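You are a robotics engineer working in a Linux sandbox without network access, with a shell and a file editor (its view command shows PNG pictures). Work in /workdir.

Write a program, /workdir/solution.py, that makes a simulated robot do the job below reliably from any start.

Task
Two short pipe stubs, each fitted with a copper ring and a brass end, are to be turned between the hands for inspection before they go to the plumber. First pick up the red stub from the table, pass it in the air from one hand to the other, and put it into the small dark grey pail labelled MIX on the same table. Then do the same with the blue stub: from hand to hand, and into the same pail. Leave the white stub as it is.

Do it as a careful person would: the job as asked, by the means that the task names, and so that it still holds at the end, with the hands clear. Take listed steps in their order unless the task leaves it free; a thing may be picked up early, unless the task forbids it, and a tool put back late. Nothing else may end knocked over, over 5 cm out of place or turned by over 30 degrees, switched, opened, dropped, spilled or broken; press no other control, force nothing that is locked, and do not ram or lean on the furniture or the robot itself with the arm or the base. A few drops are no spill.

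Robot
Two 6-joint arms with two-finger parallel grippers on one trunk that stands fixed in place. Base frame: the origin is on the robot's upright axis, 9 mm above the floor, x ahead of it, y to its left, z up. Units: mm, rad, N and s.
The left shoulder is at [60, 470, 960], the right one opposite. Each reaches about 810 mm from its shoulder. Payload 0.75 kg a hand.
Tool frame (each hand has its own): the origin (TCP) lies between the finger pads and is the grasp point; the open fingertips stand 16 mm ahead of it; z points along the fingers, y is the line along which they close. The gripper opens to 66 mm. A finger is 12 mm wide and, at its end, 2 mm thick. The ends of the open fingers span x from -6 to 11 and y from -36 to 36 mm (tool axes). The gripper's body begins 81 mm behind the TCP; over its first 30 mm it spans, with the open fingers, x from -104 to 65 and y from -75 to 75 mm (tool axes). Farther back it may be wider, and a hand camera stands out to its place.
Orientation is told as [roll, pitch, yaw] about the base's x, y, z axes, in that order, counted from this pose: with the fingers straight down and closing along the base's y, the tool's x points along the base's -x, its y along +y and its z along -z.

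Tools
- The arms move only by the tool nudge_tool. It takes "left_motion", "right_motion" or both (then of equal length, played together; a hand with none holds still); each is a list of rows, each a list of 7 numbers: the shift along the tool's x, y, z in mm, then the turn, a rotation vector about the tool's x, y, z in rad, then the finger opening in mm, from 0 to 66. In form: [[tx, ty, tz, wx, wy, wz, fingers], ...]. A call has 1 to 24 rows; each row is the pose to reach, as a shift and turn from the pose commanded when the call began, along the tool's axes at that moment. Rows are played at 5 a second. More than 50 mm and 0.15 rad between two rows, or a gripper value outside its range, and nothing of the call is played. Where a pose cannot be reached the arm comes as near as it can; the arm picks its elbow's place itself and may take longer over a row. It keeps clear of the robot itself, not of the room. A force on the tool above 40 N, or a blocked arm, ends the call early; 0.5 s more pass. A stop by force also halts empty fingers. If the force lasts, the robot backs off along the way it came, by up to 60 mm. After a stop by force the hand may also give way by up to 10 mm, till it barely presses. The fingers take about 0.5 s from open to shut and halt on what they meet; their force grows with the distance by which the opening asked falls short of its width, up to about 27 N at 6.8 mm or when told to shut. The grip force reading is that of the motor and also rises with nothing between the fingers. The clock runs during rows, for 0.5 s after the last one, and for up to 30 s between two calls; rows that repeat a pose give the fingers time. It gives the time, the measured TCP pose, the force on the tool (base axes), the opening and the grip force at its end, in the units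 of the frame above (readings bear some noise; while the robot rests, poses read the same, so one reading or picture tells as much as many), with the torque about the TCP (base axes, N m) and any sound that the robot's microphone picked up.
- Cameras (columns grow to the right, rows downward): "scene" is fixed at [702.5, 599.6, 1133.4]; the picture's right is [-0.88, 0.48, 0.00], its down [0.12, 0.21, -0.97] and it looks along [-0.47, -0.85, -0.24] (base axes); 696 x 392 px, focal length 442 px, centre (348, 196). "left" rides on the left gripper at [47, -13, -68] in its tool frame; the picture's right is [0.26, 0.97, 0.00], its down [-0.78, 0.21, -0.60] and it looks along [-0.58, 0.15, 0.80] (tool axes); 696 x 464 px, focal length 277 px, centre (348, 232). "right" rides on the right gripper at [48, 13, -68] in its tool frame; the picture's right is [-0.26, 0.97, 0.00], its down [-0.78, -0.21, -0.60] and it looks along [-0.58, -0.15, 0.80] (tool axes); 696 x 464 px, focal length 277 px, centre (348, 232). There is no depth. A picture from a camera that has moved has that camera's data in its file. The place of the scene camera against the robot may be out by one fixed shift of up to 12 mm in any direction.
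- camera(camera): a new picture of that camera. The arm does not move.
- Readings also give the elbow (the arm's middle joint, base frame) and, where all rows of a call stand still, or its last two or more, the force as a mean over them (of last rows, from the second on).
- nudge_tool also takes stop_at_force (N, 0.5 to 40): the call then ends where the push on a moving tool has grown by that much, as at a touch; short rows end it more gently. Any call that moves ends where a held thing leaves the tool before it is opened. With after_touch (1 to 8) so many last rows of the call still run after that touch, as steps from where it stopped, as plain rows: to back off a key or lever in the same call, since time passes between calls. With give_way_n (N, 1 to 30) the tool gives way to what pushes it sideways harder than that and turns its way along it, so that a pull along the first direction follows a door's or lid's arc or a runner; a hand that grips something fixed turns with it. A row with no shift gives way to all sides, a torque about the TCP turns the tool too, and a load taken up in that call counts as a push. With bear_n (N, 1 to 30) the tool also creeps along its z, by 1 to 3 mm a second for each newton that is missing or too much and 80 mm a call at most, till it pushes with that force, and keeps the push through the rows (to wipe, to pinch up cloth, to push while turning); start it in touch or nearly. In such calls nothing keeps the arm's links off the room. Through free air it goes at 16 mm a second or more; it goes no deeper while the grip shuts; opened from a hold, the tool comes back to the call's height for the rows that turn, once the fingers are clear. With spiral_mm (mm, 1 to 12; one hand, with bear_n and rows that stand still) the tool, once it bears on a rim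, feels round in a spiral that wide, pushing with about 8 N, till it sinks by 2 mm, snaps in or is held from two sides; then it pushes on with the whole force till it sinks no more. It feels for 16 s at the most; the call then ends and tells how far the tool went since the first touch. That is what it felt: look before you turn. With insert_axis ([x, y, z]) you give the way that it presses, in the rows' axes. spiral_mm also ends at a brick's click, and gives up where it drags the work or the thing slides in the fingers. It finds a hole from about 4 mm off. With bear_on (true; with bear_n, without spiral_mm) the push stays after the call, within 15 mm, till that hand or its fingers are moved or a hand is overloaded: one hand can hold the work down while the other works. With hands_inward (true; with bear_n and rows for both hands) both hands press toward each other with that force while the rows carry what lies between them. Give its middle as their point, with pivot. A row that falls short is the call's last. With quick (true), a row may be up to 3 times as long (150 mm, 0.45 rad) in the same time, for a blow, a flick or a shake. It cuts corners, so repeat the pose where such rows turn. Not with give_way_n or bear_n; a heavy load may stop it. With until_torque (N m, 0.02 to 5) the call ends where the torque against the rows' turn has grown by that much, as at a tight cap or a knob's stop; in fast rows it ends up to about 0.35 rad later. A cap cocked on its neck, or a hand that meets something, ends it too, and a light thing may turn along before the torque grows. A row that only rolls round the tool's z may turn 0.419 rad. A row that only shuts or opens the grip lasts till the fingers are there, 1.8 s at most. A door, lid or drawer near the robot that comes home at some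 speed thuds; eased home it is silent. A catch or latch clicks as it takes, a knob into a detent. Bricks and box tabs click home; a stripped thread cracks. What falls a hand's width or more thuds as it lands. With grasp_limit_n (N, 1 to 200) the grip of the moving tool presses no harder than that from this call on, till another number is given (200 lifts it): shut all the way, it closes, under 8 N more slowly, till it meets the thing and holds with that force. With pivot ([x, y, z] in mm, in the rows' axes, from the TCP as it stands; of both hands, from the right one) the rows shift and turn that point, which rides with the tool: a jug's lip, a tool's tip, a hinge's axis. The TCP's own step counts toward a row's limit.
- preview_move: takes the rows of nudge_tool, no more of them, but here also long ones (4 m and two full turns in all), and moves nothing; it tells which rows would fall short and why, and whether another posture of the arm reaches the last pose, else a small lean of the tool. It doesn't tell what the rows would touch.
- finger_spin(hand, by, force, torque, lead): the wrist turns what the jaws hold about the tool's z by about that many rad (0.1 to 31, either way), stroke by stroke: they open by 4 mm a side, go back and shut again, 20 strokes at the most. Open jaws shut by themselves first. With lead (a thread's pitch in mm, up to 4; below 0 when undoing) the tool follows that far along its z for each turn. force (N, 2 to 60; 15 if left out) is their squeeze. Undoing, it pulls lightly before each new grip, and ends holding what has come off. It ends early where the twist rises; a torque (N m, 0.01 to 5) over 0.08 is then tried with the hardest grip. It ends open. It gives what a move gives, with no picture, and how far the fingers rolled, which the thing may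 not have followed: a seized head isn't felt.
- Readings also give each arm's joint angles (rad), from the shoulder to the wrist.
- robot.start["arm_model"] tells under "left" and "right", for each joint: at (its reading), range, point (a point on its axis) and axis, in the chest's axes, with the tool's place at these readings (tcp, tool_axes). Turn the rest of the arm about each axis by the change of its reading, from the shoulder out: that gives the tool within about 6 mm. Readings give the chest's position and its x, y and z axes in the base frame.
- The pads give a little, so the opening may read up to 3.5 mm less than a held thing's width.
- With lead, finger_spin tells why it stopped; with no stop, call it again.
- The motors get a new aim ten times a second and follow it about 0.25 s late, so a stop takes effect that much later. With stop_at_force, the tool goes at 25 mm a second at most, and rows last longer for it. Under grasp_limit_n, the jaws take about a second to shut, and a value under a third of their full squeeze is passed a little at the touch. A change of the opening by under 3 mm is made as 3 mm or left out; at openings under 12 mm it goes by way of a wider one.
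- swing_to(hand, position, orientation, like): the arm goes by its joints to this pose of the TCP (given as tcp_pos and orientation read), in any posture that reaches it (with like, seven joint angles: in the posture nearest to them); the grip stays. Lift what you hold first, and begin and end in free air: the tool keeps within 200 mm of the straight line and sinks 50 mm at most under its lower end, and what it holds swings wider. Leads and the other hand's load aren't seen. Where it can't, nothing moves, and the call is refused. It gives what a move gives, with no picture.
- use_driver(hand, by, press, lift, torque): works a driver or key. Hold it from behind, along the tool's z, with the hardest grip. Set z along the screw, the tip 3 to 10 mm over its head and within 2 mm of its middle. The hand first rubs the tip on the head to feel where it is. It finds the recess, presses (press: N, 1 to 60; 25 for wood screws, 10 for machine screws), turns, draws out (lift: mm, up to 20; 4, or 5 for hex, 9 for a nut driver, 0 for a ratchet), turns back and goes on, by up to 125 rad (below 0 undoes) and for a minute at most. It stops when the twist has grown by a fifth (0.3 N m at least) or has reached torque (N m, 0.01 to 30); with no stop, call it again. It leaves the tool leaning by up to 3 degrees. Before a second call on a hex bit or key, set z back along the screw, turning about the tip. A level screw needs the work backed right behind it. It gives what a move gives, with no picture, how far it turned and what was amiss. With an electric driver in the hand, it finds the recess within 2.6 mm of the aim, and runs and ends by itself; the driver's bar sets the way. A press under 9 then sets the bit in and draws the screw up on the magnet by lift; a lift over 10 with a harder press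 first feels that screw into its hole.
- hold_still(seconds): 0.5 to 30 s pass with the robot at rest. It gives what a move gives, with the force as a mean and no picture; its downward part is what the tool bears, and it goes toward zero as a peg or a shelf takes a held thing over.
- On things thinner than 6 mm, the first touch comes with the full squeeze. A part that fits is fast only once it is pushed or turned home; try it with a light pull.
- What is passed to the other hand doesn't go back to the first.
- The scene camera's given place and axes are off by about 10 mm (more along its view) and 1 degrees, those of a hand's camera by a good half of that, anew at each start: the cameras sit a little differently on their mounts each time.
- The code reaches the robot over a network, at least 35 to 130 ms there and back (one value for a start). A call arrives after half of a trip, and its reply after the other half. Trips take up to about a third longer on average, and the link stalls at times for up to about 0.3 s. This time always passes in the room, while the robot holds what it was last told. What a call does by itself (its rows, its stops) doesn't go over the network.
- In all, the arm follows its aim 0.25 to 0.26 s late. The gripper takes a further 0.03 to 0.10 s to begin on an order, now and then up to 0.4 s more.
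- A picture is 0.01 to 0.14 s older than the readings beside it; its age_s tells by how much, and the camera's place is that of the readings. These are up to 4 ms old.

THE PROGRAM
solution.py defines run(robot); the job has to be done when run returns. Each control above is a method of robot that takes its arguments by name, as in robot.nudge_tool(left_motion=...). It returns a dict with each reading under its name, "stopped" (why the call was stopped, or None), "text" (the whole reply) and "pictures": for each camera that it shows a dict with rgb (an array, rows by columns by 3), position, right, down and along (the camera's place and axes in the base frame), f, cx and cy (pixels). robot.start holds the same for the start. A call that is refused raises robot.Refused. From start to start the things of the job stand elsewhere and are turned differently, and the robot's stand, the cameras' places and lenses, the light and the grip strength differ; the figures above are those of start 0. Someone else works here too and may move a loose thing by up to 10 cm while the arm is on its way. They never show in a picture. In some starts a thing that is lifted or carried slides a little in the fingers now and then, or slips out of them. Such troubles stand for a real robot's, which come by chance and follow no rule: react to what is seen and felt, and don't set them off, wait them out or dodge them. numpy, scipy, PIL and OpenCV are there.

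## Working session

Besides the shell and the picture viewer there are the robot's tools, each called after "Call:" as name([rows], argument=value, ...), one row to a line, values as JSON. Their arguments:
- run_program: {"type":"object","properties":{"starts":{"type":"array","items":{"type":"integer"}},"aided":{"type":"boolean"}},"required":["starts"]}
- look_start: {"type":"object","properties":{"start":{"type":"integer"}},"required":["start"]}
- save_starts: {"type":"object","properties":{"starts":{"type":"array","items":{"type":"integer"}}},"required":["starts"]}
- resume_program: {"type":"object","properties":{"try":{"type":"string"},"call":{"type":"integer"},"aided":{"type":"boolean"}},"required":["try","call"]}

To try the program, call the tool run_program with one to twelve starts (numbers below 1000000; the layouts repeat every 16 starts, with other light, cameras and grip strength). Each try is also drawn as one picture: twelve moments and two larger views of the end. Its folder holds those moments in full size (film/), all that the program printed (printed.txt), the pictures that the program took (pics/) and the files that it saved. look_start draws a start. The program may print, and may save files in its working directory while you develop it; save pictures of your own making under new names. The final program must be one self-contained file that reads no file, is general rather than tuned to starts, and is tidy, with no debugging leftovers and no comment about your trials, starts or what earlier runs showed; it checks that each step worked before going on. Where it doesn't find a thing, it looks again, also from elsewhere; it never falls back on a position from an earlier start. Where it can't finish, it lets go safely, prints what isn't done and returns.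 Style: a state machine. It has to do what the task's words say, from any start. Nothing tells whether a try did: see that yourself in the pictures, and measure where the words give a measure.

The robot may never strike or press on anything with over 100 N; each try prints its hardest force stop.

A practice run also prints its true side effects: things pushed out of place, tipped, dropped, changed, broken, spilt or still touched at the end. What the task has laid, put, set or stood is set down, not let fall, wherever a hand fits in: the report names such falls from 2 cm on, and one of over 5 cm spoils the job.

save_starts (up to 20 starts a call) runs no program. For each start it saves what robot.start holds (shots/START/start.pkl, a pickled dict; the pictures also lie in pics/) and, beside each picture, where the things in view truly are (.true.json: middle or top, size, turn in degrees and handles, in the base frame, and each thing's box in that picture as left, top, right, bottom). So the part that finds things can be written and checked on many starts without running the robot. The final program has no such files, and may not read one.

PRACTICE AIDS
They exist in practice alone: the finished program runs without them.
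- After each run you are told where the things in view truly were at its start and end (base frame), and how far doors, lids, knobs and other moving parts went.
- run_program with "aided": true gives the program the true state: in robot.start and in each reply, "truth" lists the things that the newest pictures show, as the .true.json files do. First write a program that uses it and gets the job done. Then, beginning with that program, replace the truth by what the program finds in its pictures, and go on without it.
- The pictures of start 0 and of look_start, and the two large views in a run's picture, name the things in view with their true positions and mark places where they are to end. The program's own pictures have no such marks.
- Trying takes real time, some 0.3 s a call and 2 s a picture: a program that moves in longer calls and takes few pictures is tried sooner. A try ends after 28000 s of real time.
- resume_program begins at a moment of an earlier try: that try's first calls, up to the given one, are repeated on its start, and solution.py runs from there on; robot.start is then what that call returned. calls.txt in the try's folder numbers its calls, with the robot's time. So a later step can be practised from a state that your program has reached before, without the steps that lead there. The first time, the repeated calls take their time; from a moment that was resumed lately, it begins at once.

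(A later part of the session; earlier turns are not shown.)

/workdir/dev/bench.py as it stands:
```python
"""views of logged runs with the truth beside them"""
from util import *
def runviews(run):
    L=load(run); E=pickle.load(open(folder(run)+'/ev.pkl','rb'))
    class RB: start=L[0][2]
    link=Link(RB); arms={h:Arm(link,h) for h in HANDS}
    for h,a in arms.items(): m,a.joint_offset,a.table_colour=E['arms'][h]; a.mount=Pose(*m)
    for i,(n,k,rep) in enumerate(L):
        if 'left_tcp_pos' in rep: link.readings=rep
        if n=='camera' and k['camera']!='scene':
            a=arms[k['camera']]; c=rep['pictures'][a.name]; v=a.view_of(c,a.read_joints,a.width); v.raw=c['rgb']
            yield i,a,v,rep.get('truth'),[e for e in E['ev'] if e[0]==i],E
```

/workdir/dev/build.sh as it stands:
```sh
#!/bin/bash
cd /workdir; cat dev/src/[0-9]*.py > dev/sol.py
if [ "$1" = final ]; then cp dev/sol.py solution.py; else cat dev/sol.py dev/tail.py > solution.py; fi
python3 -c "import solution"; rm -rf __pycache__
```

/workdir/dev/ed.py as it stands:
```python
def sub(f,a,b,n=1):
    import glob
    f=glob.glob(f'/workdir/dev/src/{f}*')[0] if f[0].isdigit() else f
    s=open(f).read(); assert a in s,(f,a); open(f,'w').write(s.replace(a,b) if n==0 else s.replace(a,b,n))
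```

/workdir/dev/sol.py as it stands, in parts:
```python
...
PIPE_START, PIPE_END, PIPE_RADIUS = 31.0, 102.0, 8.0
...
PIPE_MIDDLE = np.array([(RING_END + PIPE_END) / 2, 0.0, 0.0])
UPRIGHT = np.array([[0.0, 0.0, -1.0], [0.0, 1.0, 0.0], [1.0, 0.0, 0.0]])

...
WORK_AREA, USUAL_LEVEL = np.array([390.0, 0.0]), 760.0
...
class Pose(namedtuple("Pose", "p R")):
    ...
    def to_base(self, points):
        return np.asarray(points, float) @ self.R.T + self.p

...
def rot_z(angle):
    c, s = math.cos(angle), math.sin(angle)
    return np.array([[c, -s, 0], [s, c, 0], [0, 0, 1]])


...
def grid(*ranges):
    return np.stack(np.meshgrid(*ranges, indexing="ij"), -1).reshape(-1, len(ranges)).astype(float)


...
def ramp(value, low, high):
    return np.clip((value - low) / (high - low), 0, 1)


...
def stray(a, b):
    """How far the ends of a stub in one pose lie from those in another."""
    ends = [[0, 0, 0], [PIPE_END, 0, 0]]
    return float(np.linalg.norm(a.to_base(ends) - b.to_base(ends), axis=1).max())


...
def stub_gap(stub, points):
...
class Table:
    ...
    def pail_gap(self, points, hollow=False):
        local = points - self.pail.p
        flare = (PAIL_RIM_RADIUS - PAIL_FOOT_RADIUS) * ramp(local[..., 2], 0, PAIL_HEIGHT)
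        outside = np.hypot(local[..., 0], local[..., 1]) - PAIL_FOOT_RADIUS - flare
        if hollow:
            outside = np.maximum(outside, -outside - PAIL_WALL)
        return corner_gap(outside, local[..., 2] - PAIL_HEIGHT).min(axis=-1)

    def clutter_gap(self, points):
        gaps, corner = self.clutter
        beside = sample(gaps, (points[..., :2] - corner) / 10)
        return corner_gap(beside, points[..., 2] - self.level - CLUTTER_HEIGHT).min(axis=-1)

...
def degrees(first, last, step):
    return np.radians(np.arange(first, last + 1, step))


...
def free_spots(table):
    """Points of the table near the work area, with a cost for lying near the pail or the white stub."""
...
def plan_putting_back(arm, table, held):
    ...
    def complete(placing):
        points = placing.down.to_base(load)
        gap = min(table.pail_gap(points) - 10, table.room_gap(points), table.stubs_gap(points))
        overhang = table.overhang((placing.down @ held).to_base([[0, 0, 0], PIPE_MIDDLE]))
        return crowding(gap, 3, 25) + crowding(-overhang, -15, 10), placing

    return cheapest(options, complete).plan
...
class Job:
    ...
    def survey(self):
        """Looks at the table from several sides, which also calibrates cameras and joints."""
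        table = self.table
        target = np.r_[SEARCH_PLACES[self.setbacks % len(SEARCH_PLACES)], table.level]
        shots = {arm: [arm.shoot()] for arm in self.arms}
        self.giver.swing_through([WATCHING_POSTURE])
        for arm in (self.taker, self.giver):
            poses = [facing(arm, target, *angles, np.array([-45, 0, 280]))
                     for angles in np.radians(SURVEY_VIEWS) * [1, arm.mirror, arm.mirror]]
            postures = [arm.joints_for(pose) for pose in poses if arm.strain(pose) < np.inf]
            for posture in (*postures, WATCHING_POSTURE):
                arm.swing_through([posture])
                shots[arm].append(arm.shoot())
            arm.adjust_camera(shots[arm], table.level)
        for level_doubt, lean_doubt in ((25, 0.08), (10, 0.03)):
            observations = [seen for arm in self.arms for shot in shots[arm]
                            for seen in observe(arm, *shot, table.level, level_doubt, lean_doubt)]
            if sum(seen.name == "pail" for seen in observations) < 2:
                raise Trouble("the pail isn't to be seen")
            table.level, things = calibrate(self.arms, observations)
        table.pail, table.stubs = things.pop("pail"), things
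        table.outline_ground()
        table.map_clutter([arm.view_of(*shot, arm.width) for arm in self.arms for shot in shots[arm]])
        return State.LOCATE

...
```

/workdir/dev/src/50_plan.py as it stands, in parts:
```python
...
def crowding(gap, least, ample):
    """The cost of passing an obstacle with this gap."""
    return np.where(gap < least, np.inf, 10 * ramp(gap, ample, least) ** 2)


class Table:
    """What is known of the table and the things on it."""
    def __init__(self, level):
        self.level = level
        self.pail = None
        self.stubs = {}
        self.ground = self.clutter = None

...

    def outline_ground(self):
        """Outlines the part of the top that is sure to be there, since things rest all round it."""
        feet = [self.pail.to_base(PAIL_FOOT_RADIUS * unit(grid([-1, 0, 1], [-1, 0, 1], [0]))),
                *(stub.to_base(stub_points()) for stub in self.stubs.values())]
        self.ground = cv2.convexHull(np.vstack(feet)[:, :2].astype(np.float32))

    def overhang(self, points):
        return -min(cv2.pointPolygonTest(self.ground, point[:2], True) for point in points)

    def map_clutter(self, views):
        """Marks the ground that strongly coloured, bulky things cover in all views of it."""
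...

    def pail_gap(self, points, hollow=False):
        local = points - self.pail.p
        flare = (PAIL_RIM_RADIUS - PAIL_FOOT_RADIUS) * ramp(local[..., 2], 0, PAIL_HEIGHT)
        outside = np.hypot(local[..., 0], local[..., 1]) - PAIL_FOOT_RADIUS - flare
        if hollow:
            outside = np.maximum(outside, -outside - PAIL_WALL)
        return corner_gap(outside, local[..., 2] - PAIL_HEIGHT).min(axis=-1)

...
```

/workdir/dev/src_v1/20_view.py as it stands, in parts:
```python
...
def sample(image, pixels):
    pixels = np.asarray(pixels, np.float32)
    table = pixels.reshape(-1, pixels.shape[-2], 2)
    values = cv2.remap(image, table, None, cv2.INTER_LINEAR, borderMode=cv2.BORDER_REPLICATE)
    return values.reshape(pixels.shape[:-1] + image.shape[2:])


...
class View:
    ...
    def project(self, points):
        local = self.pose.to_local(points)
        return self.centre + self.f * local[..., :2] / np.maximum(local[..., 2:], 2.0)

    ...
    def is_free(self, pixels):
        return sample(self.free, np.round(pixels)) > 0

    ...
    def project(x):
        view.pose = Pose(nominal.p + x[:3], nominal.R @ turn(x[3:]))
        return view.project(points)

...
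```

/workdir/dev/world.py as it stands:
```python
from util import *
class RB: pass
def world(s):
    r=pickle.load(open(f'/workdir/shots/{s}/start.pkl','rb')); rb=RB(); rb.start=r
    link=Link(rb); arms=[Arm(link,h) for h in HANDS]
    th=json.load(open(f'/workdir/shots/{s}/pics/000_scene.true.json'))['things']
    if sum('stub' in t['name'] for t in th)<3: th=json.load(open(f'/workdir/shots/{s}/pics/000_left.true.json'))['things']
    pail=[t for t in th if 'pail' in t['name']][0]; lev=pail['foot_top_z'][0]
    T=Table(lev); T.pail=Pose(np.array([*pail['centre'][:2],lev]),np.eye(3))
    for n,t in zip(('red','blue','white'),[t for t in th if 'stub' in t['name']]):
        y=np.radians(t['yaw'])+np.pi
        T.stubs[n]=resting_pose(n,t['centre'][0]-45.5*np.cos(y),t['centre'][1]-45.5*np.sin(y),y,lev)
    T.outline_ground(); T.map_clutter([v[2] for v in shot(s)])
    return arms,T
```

```bash
cd /workdir/dev; sed -n 1,75p src/20_view.py; grep -n "def table_chroma" -A14 src/*.py; cat > top.py <<'E'
from bench import *
out=[]
for run in sys.argv[1:]:
    acc=[]; like=0; seen=0
    xs,ys=np.arange(650,150,-5.),np.arange(300,-300,-5.)
    for i,a,v,T,ev,E in runviews(run):
        if i>23: break
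        cells=grid(xs,ys,[E['level']]); px=v.project(cells); ok=v.is_free(px)
        c=sample(np.array(v.raw).astype(np.float32),px); c[~ok]=np.nan; acc.append(c)
        lit=ok&(sample(v.value,px)>45); seen=seen+lit
        like=like+(lit&(np.abs(sample(v.chroma,px)).sum(axis=1)<0.1))
    m=np.nan_to_num(np.nanmedian(acc,axis=0)).reshape(len(xs),len(ys),3).astype(np.uint8).copy()
    k=(255*like/np.maximum(seen,3)).reshape(len(xs),len(ys)).astype(np.uint8)
    out.append(np.vstack([m,np.dstack([k,k,np.where(k>128,0,k)])]))
a=np.vstack([np.hstack(out[:7]),np.hstack(out[7:])])
cv2.imwrite('/workdir/pics/a.png',cv2.resize(a[...,::-1],None,fx=2,fy=2))
E
python3 top.py 7_1 7_8 7_10 7_13 10_7 10_9 10_11 10_12 10_14 10_15 11_0 11_3 11_5 11_6 2>&1 | grep -v Warn | tail -5
```

```text
# ---------------------------------------------------------------- pictures

# One finger, as x, distance outward from the inner face of its tip, and z in the tool frame.
FINGER_EDGES = np.array([[[-19.3, 4.7, -30.0], [-2.7, 0.1, 16.0]],
                         [[-0.5, 0.0, 16.5], [5.5, 0.1, 16.8]],
                         [[7.3, 2.3, 16.0], [13.7, 15.6, -15.0]]])
# Its cross-sections: z, least and greatest x, least and greatest distance outward.
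FINGER_SECTIONS = np.array([[16.5, -2.7, 7.3, 0.0, 2.3], [-15.0, -14.0, 18.5, 3.0, 15.6],
                            [-36.0, -23.0, 28.0, 5.0, 24.0], [-48.0, -23.0, 28.0, 6.0, 27.0],
                            [-70.0, -19.0, 24.0, 6.0, 28.0]])


def finger_corners(side, width, sections=FINGER_SECTIONS):
    return np.array([[[x, side * (width / 2 + y), z] for x in (x0, x1) for y in (y0, y1)]
                     for z, x0, x1, y0, y1 in sections])


def sample(image, pixels):
    pixels = np.asarray(pixels, np.float32)
    table = pixels.reshape(-1, pixels.shape[-2], 2)
    values = cv2.remap(image, table, None, cv2.INTER_LINEAR, borderMode=cv2.BORDER_REPLICATE)
    return values.reshape(pixels.shape[:-1] + image.shape[2:])


def ramp(value, low, high):
    return np.clip((value - low) / (high - low), 0, 1)


class View:
    """A picture, the pose of its camera and the pixels that the hand's own fingers leave free."""

    def __init__(self, picture, pose):
        self.pose = pose
        self.f = picture["f"]
        self.centre = np.array([picture["cx"], picture["cy"]]) - 0.5
        self.rgb = cv2.GaussianBlur(np.asarray(picture["rgb"], np.float32), (0, 0), 0.7)
        self.value = self.rgb.max(axis=2)
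        self.free = np.zeros(self.value.shape, np.uint8)
        self.free[2:-2, 2:-2] = 1
        logs = np.log(self.rgb + 8)
        self.chroma = logs[..., :2] - logs[..., 1:]

    def tint(self):
        """How far each pixel is from neutral grey, once chroma is counted from the table's colour."""
        return np.abs(self.chroma + np.float32([0.15, 0.25])).sum(axis=2)

    def project(self, points):
        local = self.pose.to_local(points)
        return self.centre + self.f * local[..., :2] / np.maximum(local[..., 2:], 2.0)

    def rays(self, pixels):
        flat = (np.asarray(pixels, float) - self.centre) / self.f
        return unit(np.concatenate([flat, np.ones_like(flat[..., :1])], -1) @ self.pose.R.T)

    def on_plane(self, pixels, point, normal):
        """Where the pixels' rays meet a plane; very far away where they miss it."""
        rays = self.rays(pixels)
        nearness = (rays @ normal) / ((point - self.pose.p) @ normal)
        return self.pose.p + rays / np.maximum(nearness, 1e-4)[..., None]

    def normals(self, points, tangents):
        along = unit(self.project(points + 0.1 * tangents) - self.project(points))
        return np.stack([along[..., 1], -along[..., 0]], -1)

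    def is_free(self, pixels):
        return sample(self.free, np.round(pixels)) > 0

    def hide(self, corners):
        outline = cv2.convexHull(self.project(corners.reshape(-1, 3)).round().astype(np.int32))
        cv2.fillConvexPoly(self.free, outline, 0)
        cv2.polylines(self.free, [outline], True, 0, 3)

    def hide_fingers(self, tool, width):
        for side in (-1, 1):
            corners = tool.to_base(finger_corners(side, width))
src/20_view.py:147:def table_chroma(view, level):
src/20_view.py-148-    """The table's colour as this camera renders it; other colours are judged against it."""
src/20_view.py-149-    pixels = view.project(grid(np.arange(280, 560, 8), np.arange(-100, 200, 8), [level]))
src/20_view.py-150-    bright = view.is_free(pixels) & (sample(view.value, pixels) > 90)
src/20_view.py-151-    unclipped = bright & (sample(view.value, pixels) < 250)
src/20_view.py-152-    chosen = unclipped if unclipped.sum() > 0.5 * bright.sum() else bright
src/20_view.py-153-    return np.median(sample(view.chroma, pixels)[chosen], axis=0) if chosen.sum() > 50 else None
src/20_view.py-154-
src/20_view.py-155-
```

View /workdir/pics/a.png

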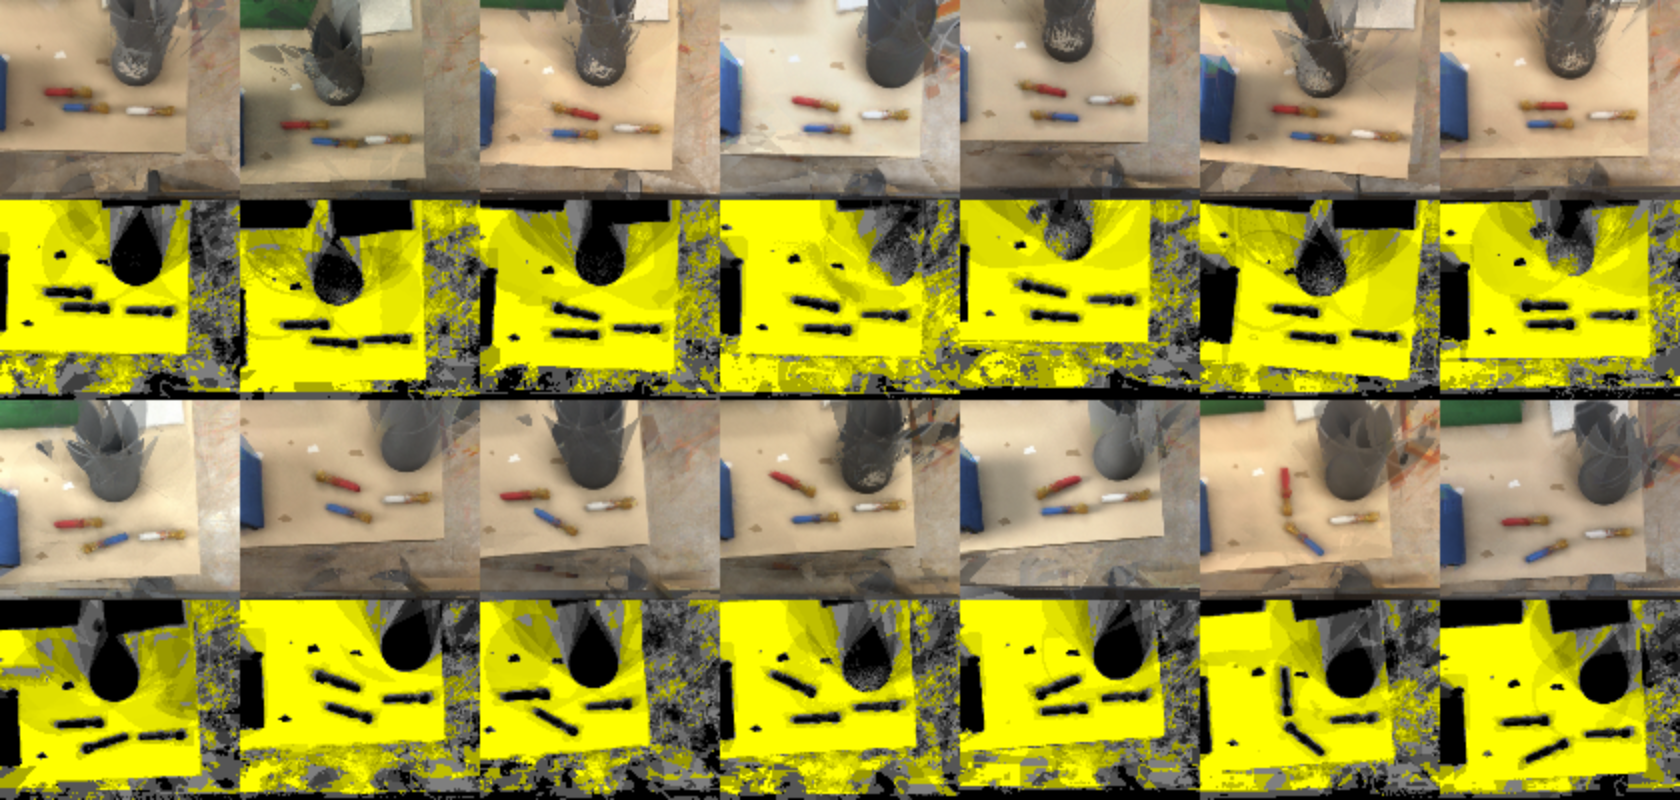

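```bash
cd /workdir/dev; python3 - <<'E'
import re
s=open('src/50_plan.py').read()
a=s.index('    def outline_ground'); b=s.index('    def pail_gap')
s=s[:a]+'''    def map_top(self, views):
        """Outlines the bare top, on whose colour the views agree, and marks bulky, coloured things."""
        xs, ys = np.arange(150, 800, 10), np.arange(-400, 600, 10)
        cells = grid(xs, ys, [self.level]).reshape(len(xs), len(ys), 3)
        seen, bare, covered = np.zeros((3, len(xs), len(ys)))
        for view in views:
            pixels = view.project(cells)
            lit = view.is_free(pixels) & (sample(view.value, pixels) > 45)
            off_colour = np.abs(sample(view.chroma, pixels)).sum(axis=-1)
            seen += lit
            bare += lit & (off_colour < 0.08)
            covered += lit & (off_colour > 0.6)
        top, taken = (cv2.morphologyEx(mask.astype(np.uint8), cv2.MORPH_OPEN, np.ones((5, 5), np.uint8))
                      for mask in (bare > 0.85 * np.maximum(seen, 4), covered > 0.5 * seen))
        known = np.vstack([cells[top > 0], self.pail.p, *(stub.p for stub in self.stubs.values())])
        self.outline = cv2.convexHull(known[:, :2].astype(np.float32))
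        gaps = 10 * cv2.distanceTransform(1 - taken, cv2.DIST_L2, 5) - 8
        self.clutter = (np.minimum(gaps, 1000).T.copy(), cells[0, 0, :2])

    def edge_gap(self, points):
        return min(cv2.pointPolygonTest(self.outline, point[:2], True) for point in points)

'''+s[b:]
s=s.replace('self.ground = self.clutter','self.outline = self.clutter')
open('src/50_plan.py','w').write(s)
from ed import sub
sub('55','''        overhang = table.overhang((placing.down @ held).to_base([[0, 0, 0], PIPE_MIDDLE]))
        return crowding(gap, 3, 25) + crowding(-overhang, -15, 10), placing
''','''        margin = table.edge_gap((placing.down @ held).to_base(STUB_ENDS))
        return crowding(gap, 3, 25) + crowding(margin, 0, 30), placing
''')
sub('00','''UPRIGHT =''','''STUB_ENDS = np.array([[0.0, 0.0, 0.0], [PIPE_END, 0.0, 0.0]])
UPRIGHT =''')
sub('30','''    ends = [[0, 0, 0], [PIPE_END, 0, 0]]
    return float(np.linalg.norm(a.to_base(ends) - b.to_base(ends), axis=1).max())''','''    return float(np.linalg.norm(a.to_base(STUB_ENDS) - b.to_base(STUB_ENDS), axis=1).max())''')
sub('60','''        table.outline_ground()
        table.map_clutter(''','''        table.map_top(''')
E
sed -i 's/T.outline_ground(); T.map_clutter/T.map_top/' world.py
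bash build.sh
cat > top.py <<'E'
from bench import *
out=[]; O={}
for run in sys.argv[1:]:
    acc=[]; V=[]
    xs,ys=np.arange(650,150,-5.),np.arange(300,-300,-5.)
    for i,a,v,T,ev,E in runviews(run):
        if i>23: break
        V.append(v)
        cells=grid(xs,ys,[E['level']]); px=v.project(cells); ok=v.is_free(px)
        c=sample(np.array(v.raw).astype(np.float32),px); c[~ok]=np.nan; acc.append(c)
    m=np.nan_to_num(np.nanmedian(acc,axis=0)).reshape(len(xs),len(ys),3).astype(np.uint8).copy()
    t=Table(E['level']); t.pail=Pose(np.array([480,-30,0.]),np.eye(3)); t.map_top(V); O[int(run.split('_')[1])%16]=t.outline
    m=cv2.resize(m,None,fx=2,fy=2); o=t.outline[:,0]
    cv2.polylines(m,[np.c_[(300-o[:,1])/2.5,(650-o[:,0])/2.5].astype(np.int32)],True,(0,255,0)); out.append(m)
pickle.dump(O,open('outl.pkl','wb'))
a=np.vstack([np.hstack(out[:7]),np.hstack(out[7:])])
cv2.imwrite('/workdir/pics/a.png',a[...,::-1])
E
python3 top.py 7_1 7_8 7_10 7_13 10_7 10_9 10_11 10_12 10_14 10_15 11_0 11_3 11_5 11_6 2>&1 | grep -v Warn | tail -5
```

```text
(no output)
```

View /workdir/pics/a.png

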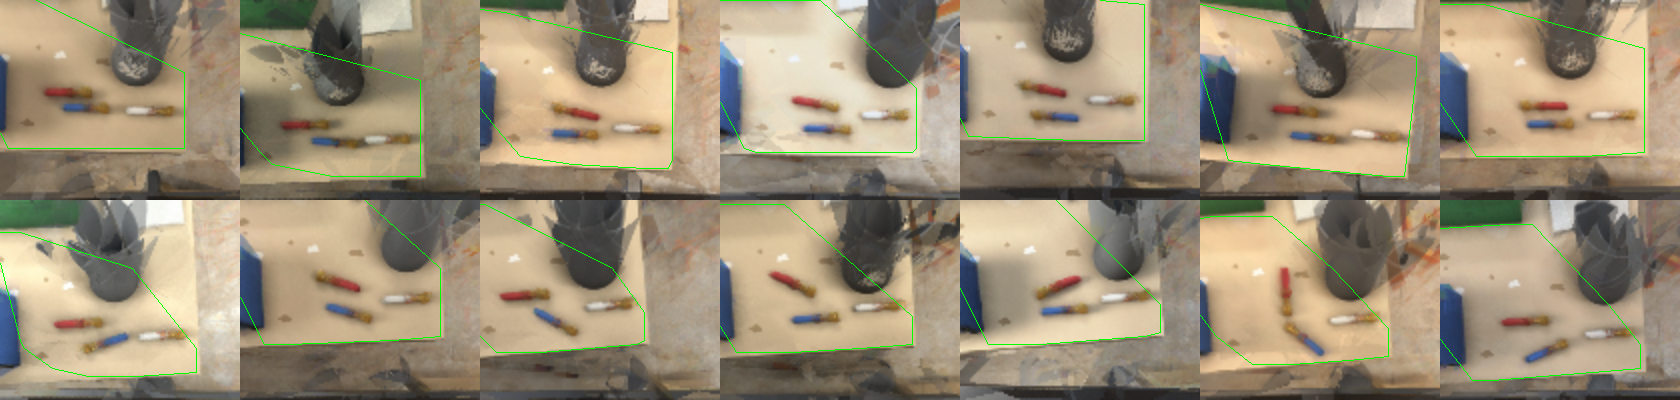

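```bash
cd /workdir/dev; python3 - <<'E'
from ed import sub
sub('55','''    """Points of the table near the work area, with a cost for lying near the pail or the white stub."""
    spots = []
    for shift in grid(range(-80, 41, 30), range(-120, 161, 40)):
        spot = np.r_[WORK_AREA + shift, table.level]
        white = stub_gap(table.stubs["white"], spot[None]) if "white" in table.stubs else np.inf
        spots.append(((np.hypot(*shift) / 90) ** 2 + 0.4 * crowding(white, -20, 110)
                      + crowding(table.pail_gap(spot[None]), 25, 90)
                      + crowding(table.clutter_gap(spot[None]), 0, 90), spot))''','''    """Points of the table near the work area, with a cost for what a falling stub could meet there."""
    spots = []
    for shift in grid(range(-80, 41, 30), range(-120, 161, 40)):
        spot = np.r_[WORK_AREA + shift, table.level]
        white = stub_gap(table.stubs["white"], spot[None]) if "white" in table.stubs else np.inf
        spots.append(((np.hypot(*shift) / 90) ** 2 + 0.4 * crowding(white, -20, 110)
                      + 5 * ramp(table.edge_gap([spot]), 130, 0) ** 2
                      + crowding(table.pail_gap(spot[None]), 25, 90)
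                      + crowding(table.clutter_gap(spot[None]), 0, 90), spot))''')
sub('55','''    for (cost, spot), spin in itertools.product(free_spots(table), degrees(0, 330, 30)):
        axes = rot_z(spin) @ square
''','''    for x, y, spin in grid(range(-140, 41, 20), range(-150, 151, 30), degrees(0, 330, 30)):
        spot, axes = np.r_[WORK_AREA + [x, y], table.level], rot_z(spin) @ square
''')
sub('55','''        options.append((cost + 3 * askew''','''        options.append((3 * askew''')
E
sed -i 's/^    return arms,T/    T.outline=pickle.load(open("\/workdir\/dev\/outl.pkl","rb")).get(s,T.outline)\n    return arms,T/' world.py
bash build.sh
(timeout 560 python3 t20.py 1 0 3 6 11 > /tmp/a.txt 2>&1 &) ; timeout 560 python3 t20.py 2 7 8 13 5 > /tmp/b.txt 2>&1; sleep 15; cat /tmp/a.txt /tmp/b.txt | cut -c1-150
```

```text
0 [422. 133.] 58 ['0/-30->[335. -94.] -59', 'ok 13']
0 [382. 164.] 33 ['0/-30->[335. -94.] -59', 'ok 13']
3 [446.  98.] 9 ['0/-30->[ 335. -124.] -60', 'ok 3']
3 [332. 154.] 103 ['0/-30->[ 335. -124.] -59', 'ok 3']
3 [419. -15.] 8 ['42/-30->[ 330. -120.] -90', 'ok 4']
3 [359. 135.] 53 ['42/-30->[ 330. -120.] -90', 'ok 4']
6 [366.  73.] 118 ['42/-15->[270. -90.] -90', 'ok 6']
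6 [355.  68.] 60 ['0/-15->[270. -90.] -90', 'ok 6']
6 [295.  94.] 118 ['0/-15->[270. -90.] -90', 'ok 6']
6 [355.  -1.] 159 ['42/15->[330.  60.] -90', 'ok 9']
6 [416.  83.] 36 ['0/-30->[400.   0.] 0', '0/-15->[270. -90.] -90', 'ok 6']
6 [384.   1.] 257 ['0/15->[350.  -0.] -90', '0/15->[350.  -0.] -90', '0/15->[350.  -0.] -90', '0/15->[350.  -0.] -90']
6 [381. -69.] 30 ['0/-30->[400.   0.] 0', '0/-15->[270. -90.] -90', 'ok 6']
6 [333. -36.] 178 ['0/30->[365.  56.] -120', 'ok 5']
6 [456.  72.] 7 ['0/-30->[404.  75.] 30', '0/-15->[270. -90.] -90', 'ok 6']
11 [394.  -4.] 101 ['67/0->[ 290. -120.] -90', 'ok 4']
11 [419.  19.] 54 ['0/-30->[ 436. -165.] 150', 'ok 4']
11 [393.  66.] 269 ['67/0->[ 290. -120.] -90', 'ok 4']
11 [297.  46.] 106 ['87/-15->[290. -90.] -90', 'ok 5']
11 [331. -60.] 14 ['0/0->[ 290. -120.] -90', 'ok 6']
11 [375.  69.] 9 ['42/-30->[ 290. -120.] -90', 'ok 6']
0.625
7 [412.  46.] 327 ['42/0->[330. -60.] -90', 'ok 12']
7 [408.  22.] 139 ['42/0->[330. -60.] -90', 'ok 12']
7 [406. 145.] 237 ['67/30->[425.  56.] -120', 'ok 13']
7 [418.  62.] 79 ['0/-30->[335. -94.] -60', 'ok 18']
8 [418. -35.] 16 ['0/-30->[ 396. -105.] 150', 'ok 3']
8 [339. -88.] 248 ['0/15->[ 400. -120.] 180', 'ok 3']
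8 [455. -17.] 17 ['0/-45->[ 376. -105.] 150', 'ok 7']
8 [343. -68.] 84 ['67/-15->[ 400. -120.] 180', 'ok 3']
8 [376. -69.] 42 ['0/-15->[ 396. -105.] 150', 'ok 3']
13 [342. 108.] 6 ['0/-15->[ 290. -120.] -90', 'ok 5']
13 [433.   2.] 73 ['67/-15->[290. -90.] -90', 'ok 5']
13 [345. 126.] 114 ['0/-30->[ 290. -120.] -90', 'ok 5']
13 [484.  48.] 5 ['0/-45->[ 305. -146.] 119', 'ok 4']
5 [385. 128.] 68 ['42/-30->[290. -90.] -90', 'ok 5']
5 [284. 153.] 60 ['0/-15->[290. -90.] -90', 'ok 5']
5 [462.  50.] 14 ['0/-45->[ 285. -116.] 119', 'ok 9']
5 [316. -23.] 64 ['0/0->[270. -90.] -90', 'ok 5']
5 [406.  90.] 72 ['67/-30->[290. -90.] -90', 'ok 5']
5 [350.  -1.] 296 ['0/0->[270. -90.] -90', 'ok 5']
0.6666666666666666
```

```bash
cd /workdir/dev; (timeout 500 python3 t9.py 0 1 2 3 4 5 6 7 > /tmp/a.txt 2>&1 &) ; timeout 500 python3 t9.py 8 9 10 11 12 13 14 15 > /tmp/b.txt 2>&1; sleep 10; cat /tmp/a.txt /tmp/b.txt | grep -v '^  P' | tr -s ' ' | cut -c1-120; tail -3 ../solution.py | cut -c1-80
```

```text
0
 G 0.1 0 0 H [400. 80. 195.] [ 0.4 -0.7 0.5] [ 1.7 0.8 1.1 -1. ] [1.2 0.9 0.9 0.5] 0.0 0.1 0.4s
 G 0.2 0 15 H [400. 80. 215.] [ 0.3 -0.4 0.9] [ 1.8 1.1 0.9 -1.5] [ 1. 0.6 1. -0.3] 0.0 0.2 0.6s
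1
 G 2.9 0 15 H [400. 80. 195.] [ 0.4 -0.6 0.7] [ 1.7 0.7 0.9 -1. ] [ 1.2 1.1 0.9 -0.7] 0.1 0.1 0.5s
 G 0.2 0 15 H [400. 80. 215.] [-0. -0.5 0.9] [ 1.8 0.9 0.8 -1.6] [ 1.3 0.6 0.6 -0.4] 0.0 0.4 0.5s
2
 G 0.2 0 15 H [400. 40. 215.] [-0. -0.5 0.9] [ 1.7 0.9 0.8 -1.5] [ 1.4 0.9 0.8 -1.2] 0.0 0.1 0.6s
 G 0.2 0 15 H [400. 40. 215.] [-0. -0.5 0.9] [ 1.7 0.9 0.8 -1.5] [ 1.4 0.9 0.8 -1.2] 0.0 0.2 0.6s
3
 G 0.0 0 0 H [430. 40. 195.] [ 0.4 -0.7 0.5] [ 1.6 0.2 0.7 -0.4] [1.2 0.9 1. 0.5] 0.0 0.1 0.4s
 G 0.2 0 15 H [430. 40. 215.] [-0. -0.5 0.9] [ 1.6 0.9 0.9 -1.5] [ 1.3 0.7 0.7 -0.6] 0.0 0.2 0.5s
4
 G 0.4 0 0 H [370. 40. 195.] [ 0.4 -0.7 0.5] [ 1.7 0.7 0.9 -0.8] [1.5 1. 0.9 0.4] 0.0 0.1 0.3s
 G 2.7 0 15 H [370. 40. 215.] [-0.1 -0.2 1. ] [ 1.3 1.1 1.5 -1.9] [ 1.3 -0.3 0.9 0.7] 0.0 1.7 0.4s
5
 G 0.0 0 0 H [370. 40. 195.] [ 0.4 -0.7 0.5] [ 1.7 0.8 1. -0.9] [1.5 1. 0.9 0.4] 0.0 0.1 0.5s
 G 0.0 0 0 H [370. 40. 195.] [ 0.4 -0.7 0.5] [ 1.7 0.8 1. -0.9] [1.5 1. 0.9 0.4] 0.0 0.1 0.5s
6
 G 0.0 0 0 H [400. 40. 195.] [ 0.4 -0.7 0.5] [ 1.6 0.8 1.1 -0.9] [1.3 0.9 0.9 0.4] 0.0 0.1 0.5s
 G 4.7 42.25 0 F H [370. 40. 195.] [ 0.4 -0.6 0.7] [1.7 1.1 0.9 1.9] [1.3 0.5 0.9 0.7] 0.0 0.1 0.6s
7
 G 0.2 0 -15 H [400. 40. 195.] [ 0.5 -0.8 0.3] [ 1.7 0.2 0.7 -0.3] [1.2 0.8 1. 1.1] 0.0 5.3 0.4s
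 G 0.0 0 0 H [400. 80. 195.] [ 0.4 -0.7 0.5] [ 1.7 0.8 1.1 -1. ] [1.3 0.7 0.7 0.7] 0.0 5.7 0.5s
8
 G 2.9 42.25 15 H [400. -80. 215.] [-0. -0.5 0.9] [ 1.1 0.6 0.9 -1. ] [ 1.7 1. 0.9 -1.6] 0.1 0.2 0.7s
 G 2.7 0 0 H [400. -80. 195.] [ 0.6 -0.4 0.7] [ 1.4 -0.8 0.7 1.2] [1.2 0.7 1.4 0.1] 0.1 3.7 0.5s
9
 G 10.4 42.25 30 F H [340. 40. 215.] [-0.2 -0.1 1. ] [1.5 0.9 1.1 1.3] [ 1.3 -0.2 0.9 0.2] 0.1 0.2 0.8s
 G 0.7 0 0 H [340. 40. 195.] [ 0.4 -0.7 0.5] [ 1.7 0.9 1.1 -1. ] [1.3 0.7 1. 1.1] 0.0 1.4 0.6s
10
 G 0.2 0 -15 H [370. 80. 195.] [-0. -0.9 0.5] [ 1.5 0.9 1.4 -1.5] [1.4 0.4 0.7 1.9] 0.0 0.2 0.4s
 G 0.0 0 0 H [370. 80. 195.] [-0. -0.7 0.7] [ 1.9 1. 0.8 -1.6] [ 1.3 -0. 0.7 1.7] 0.0 2.3 0.5s
11
 G 0.0 0 0 H [370. 40. 195.] [ 0.4 -0.7 0.5] [ 1.7 0.8 1. -0.9] [1.2 0.7 1.1 1.1] 0.0 0.1 0.5s
 G 0.2 0 15 H [370. 40. 215.] [ 0.3 -0.4 0.9] [ 1.8 1.1 0.9 -1.4] [ 1.3 0.7 0.9 -0.4] 0.0 1.1 0.5s
12
 G 2.4 42.25 15 H [340. 80. 215.] [ 0.2 -0.4 0.9] [ 1.5 1.1 1.5 -1.5] [ 1.3 0.6 0.9 -0.3] 0.0 0.2 0.7s
 G 0.4 0 0 H [310. 40. 195.] [ 0.4 -0.7 0.5] [ 1.8 1. 1. -1.1] [1.5 0.7 0.9 1.1] 0.0 0.5 0.6s
13
 G 0.2 0 15 H [400. 40. 215.] [-0.1 -0.2 1. ] [ 1.3 1.1 1.4 -1.9] [ 1.1 0.3 1. -0.8] 0.0 0.1 0.6s
 G 0.2 0 15 H [400. 40. 215.] [-0.1 -0.2 1. ] [ 1.3 1.1 1.4 -1.9] [ 1.1 0.3 1. -0.8] 0.0 0.2 0.5s
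14
 G 0.2 0 -15 H [430. 40. 195.] [-0. -0.9 0.5] [ 1.6 0.9 0.8 -1.5] [1.4 0.5 0.7 1.7] 0.0 0.1 0.4s
 G 0.2 0 15 H [430. 40. 215.] [-0. -0.5 0.9] [ 1.6 0.9 0.8 -1.5] [ 1.3 0.9 0.9 -1.2] 0.0 0.2 0.5s
15
 G 0.3 0 15 H [370. 120. 215.] [ 0.4 -0.6 0.7] [ 1.8 0.8 1.1 -1.2] [ 1.1 1. 0.9 -0.5] 0.0 0.1 0.6s
 G 0.0 0 0 H [400. 120. 195.] [-0. -0.7 0.7] [ 1.9 1. 0.8 -1.8] [ 1. -0. 0.8 1.7] 0.0 1.9 0.5s
        open('trace.txt','w').write('\n'.join(_trace).replace('array','')+'\n')
        _pickle.dump(p.log,open('log.pkl','wb'))
        _pickle.dump(dict(ev=p.ev,level=job.table.level,arms={a.name:(tuple(a.mo
```

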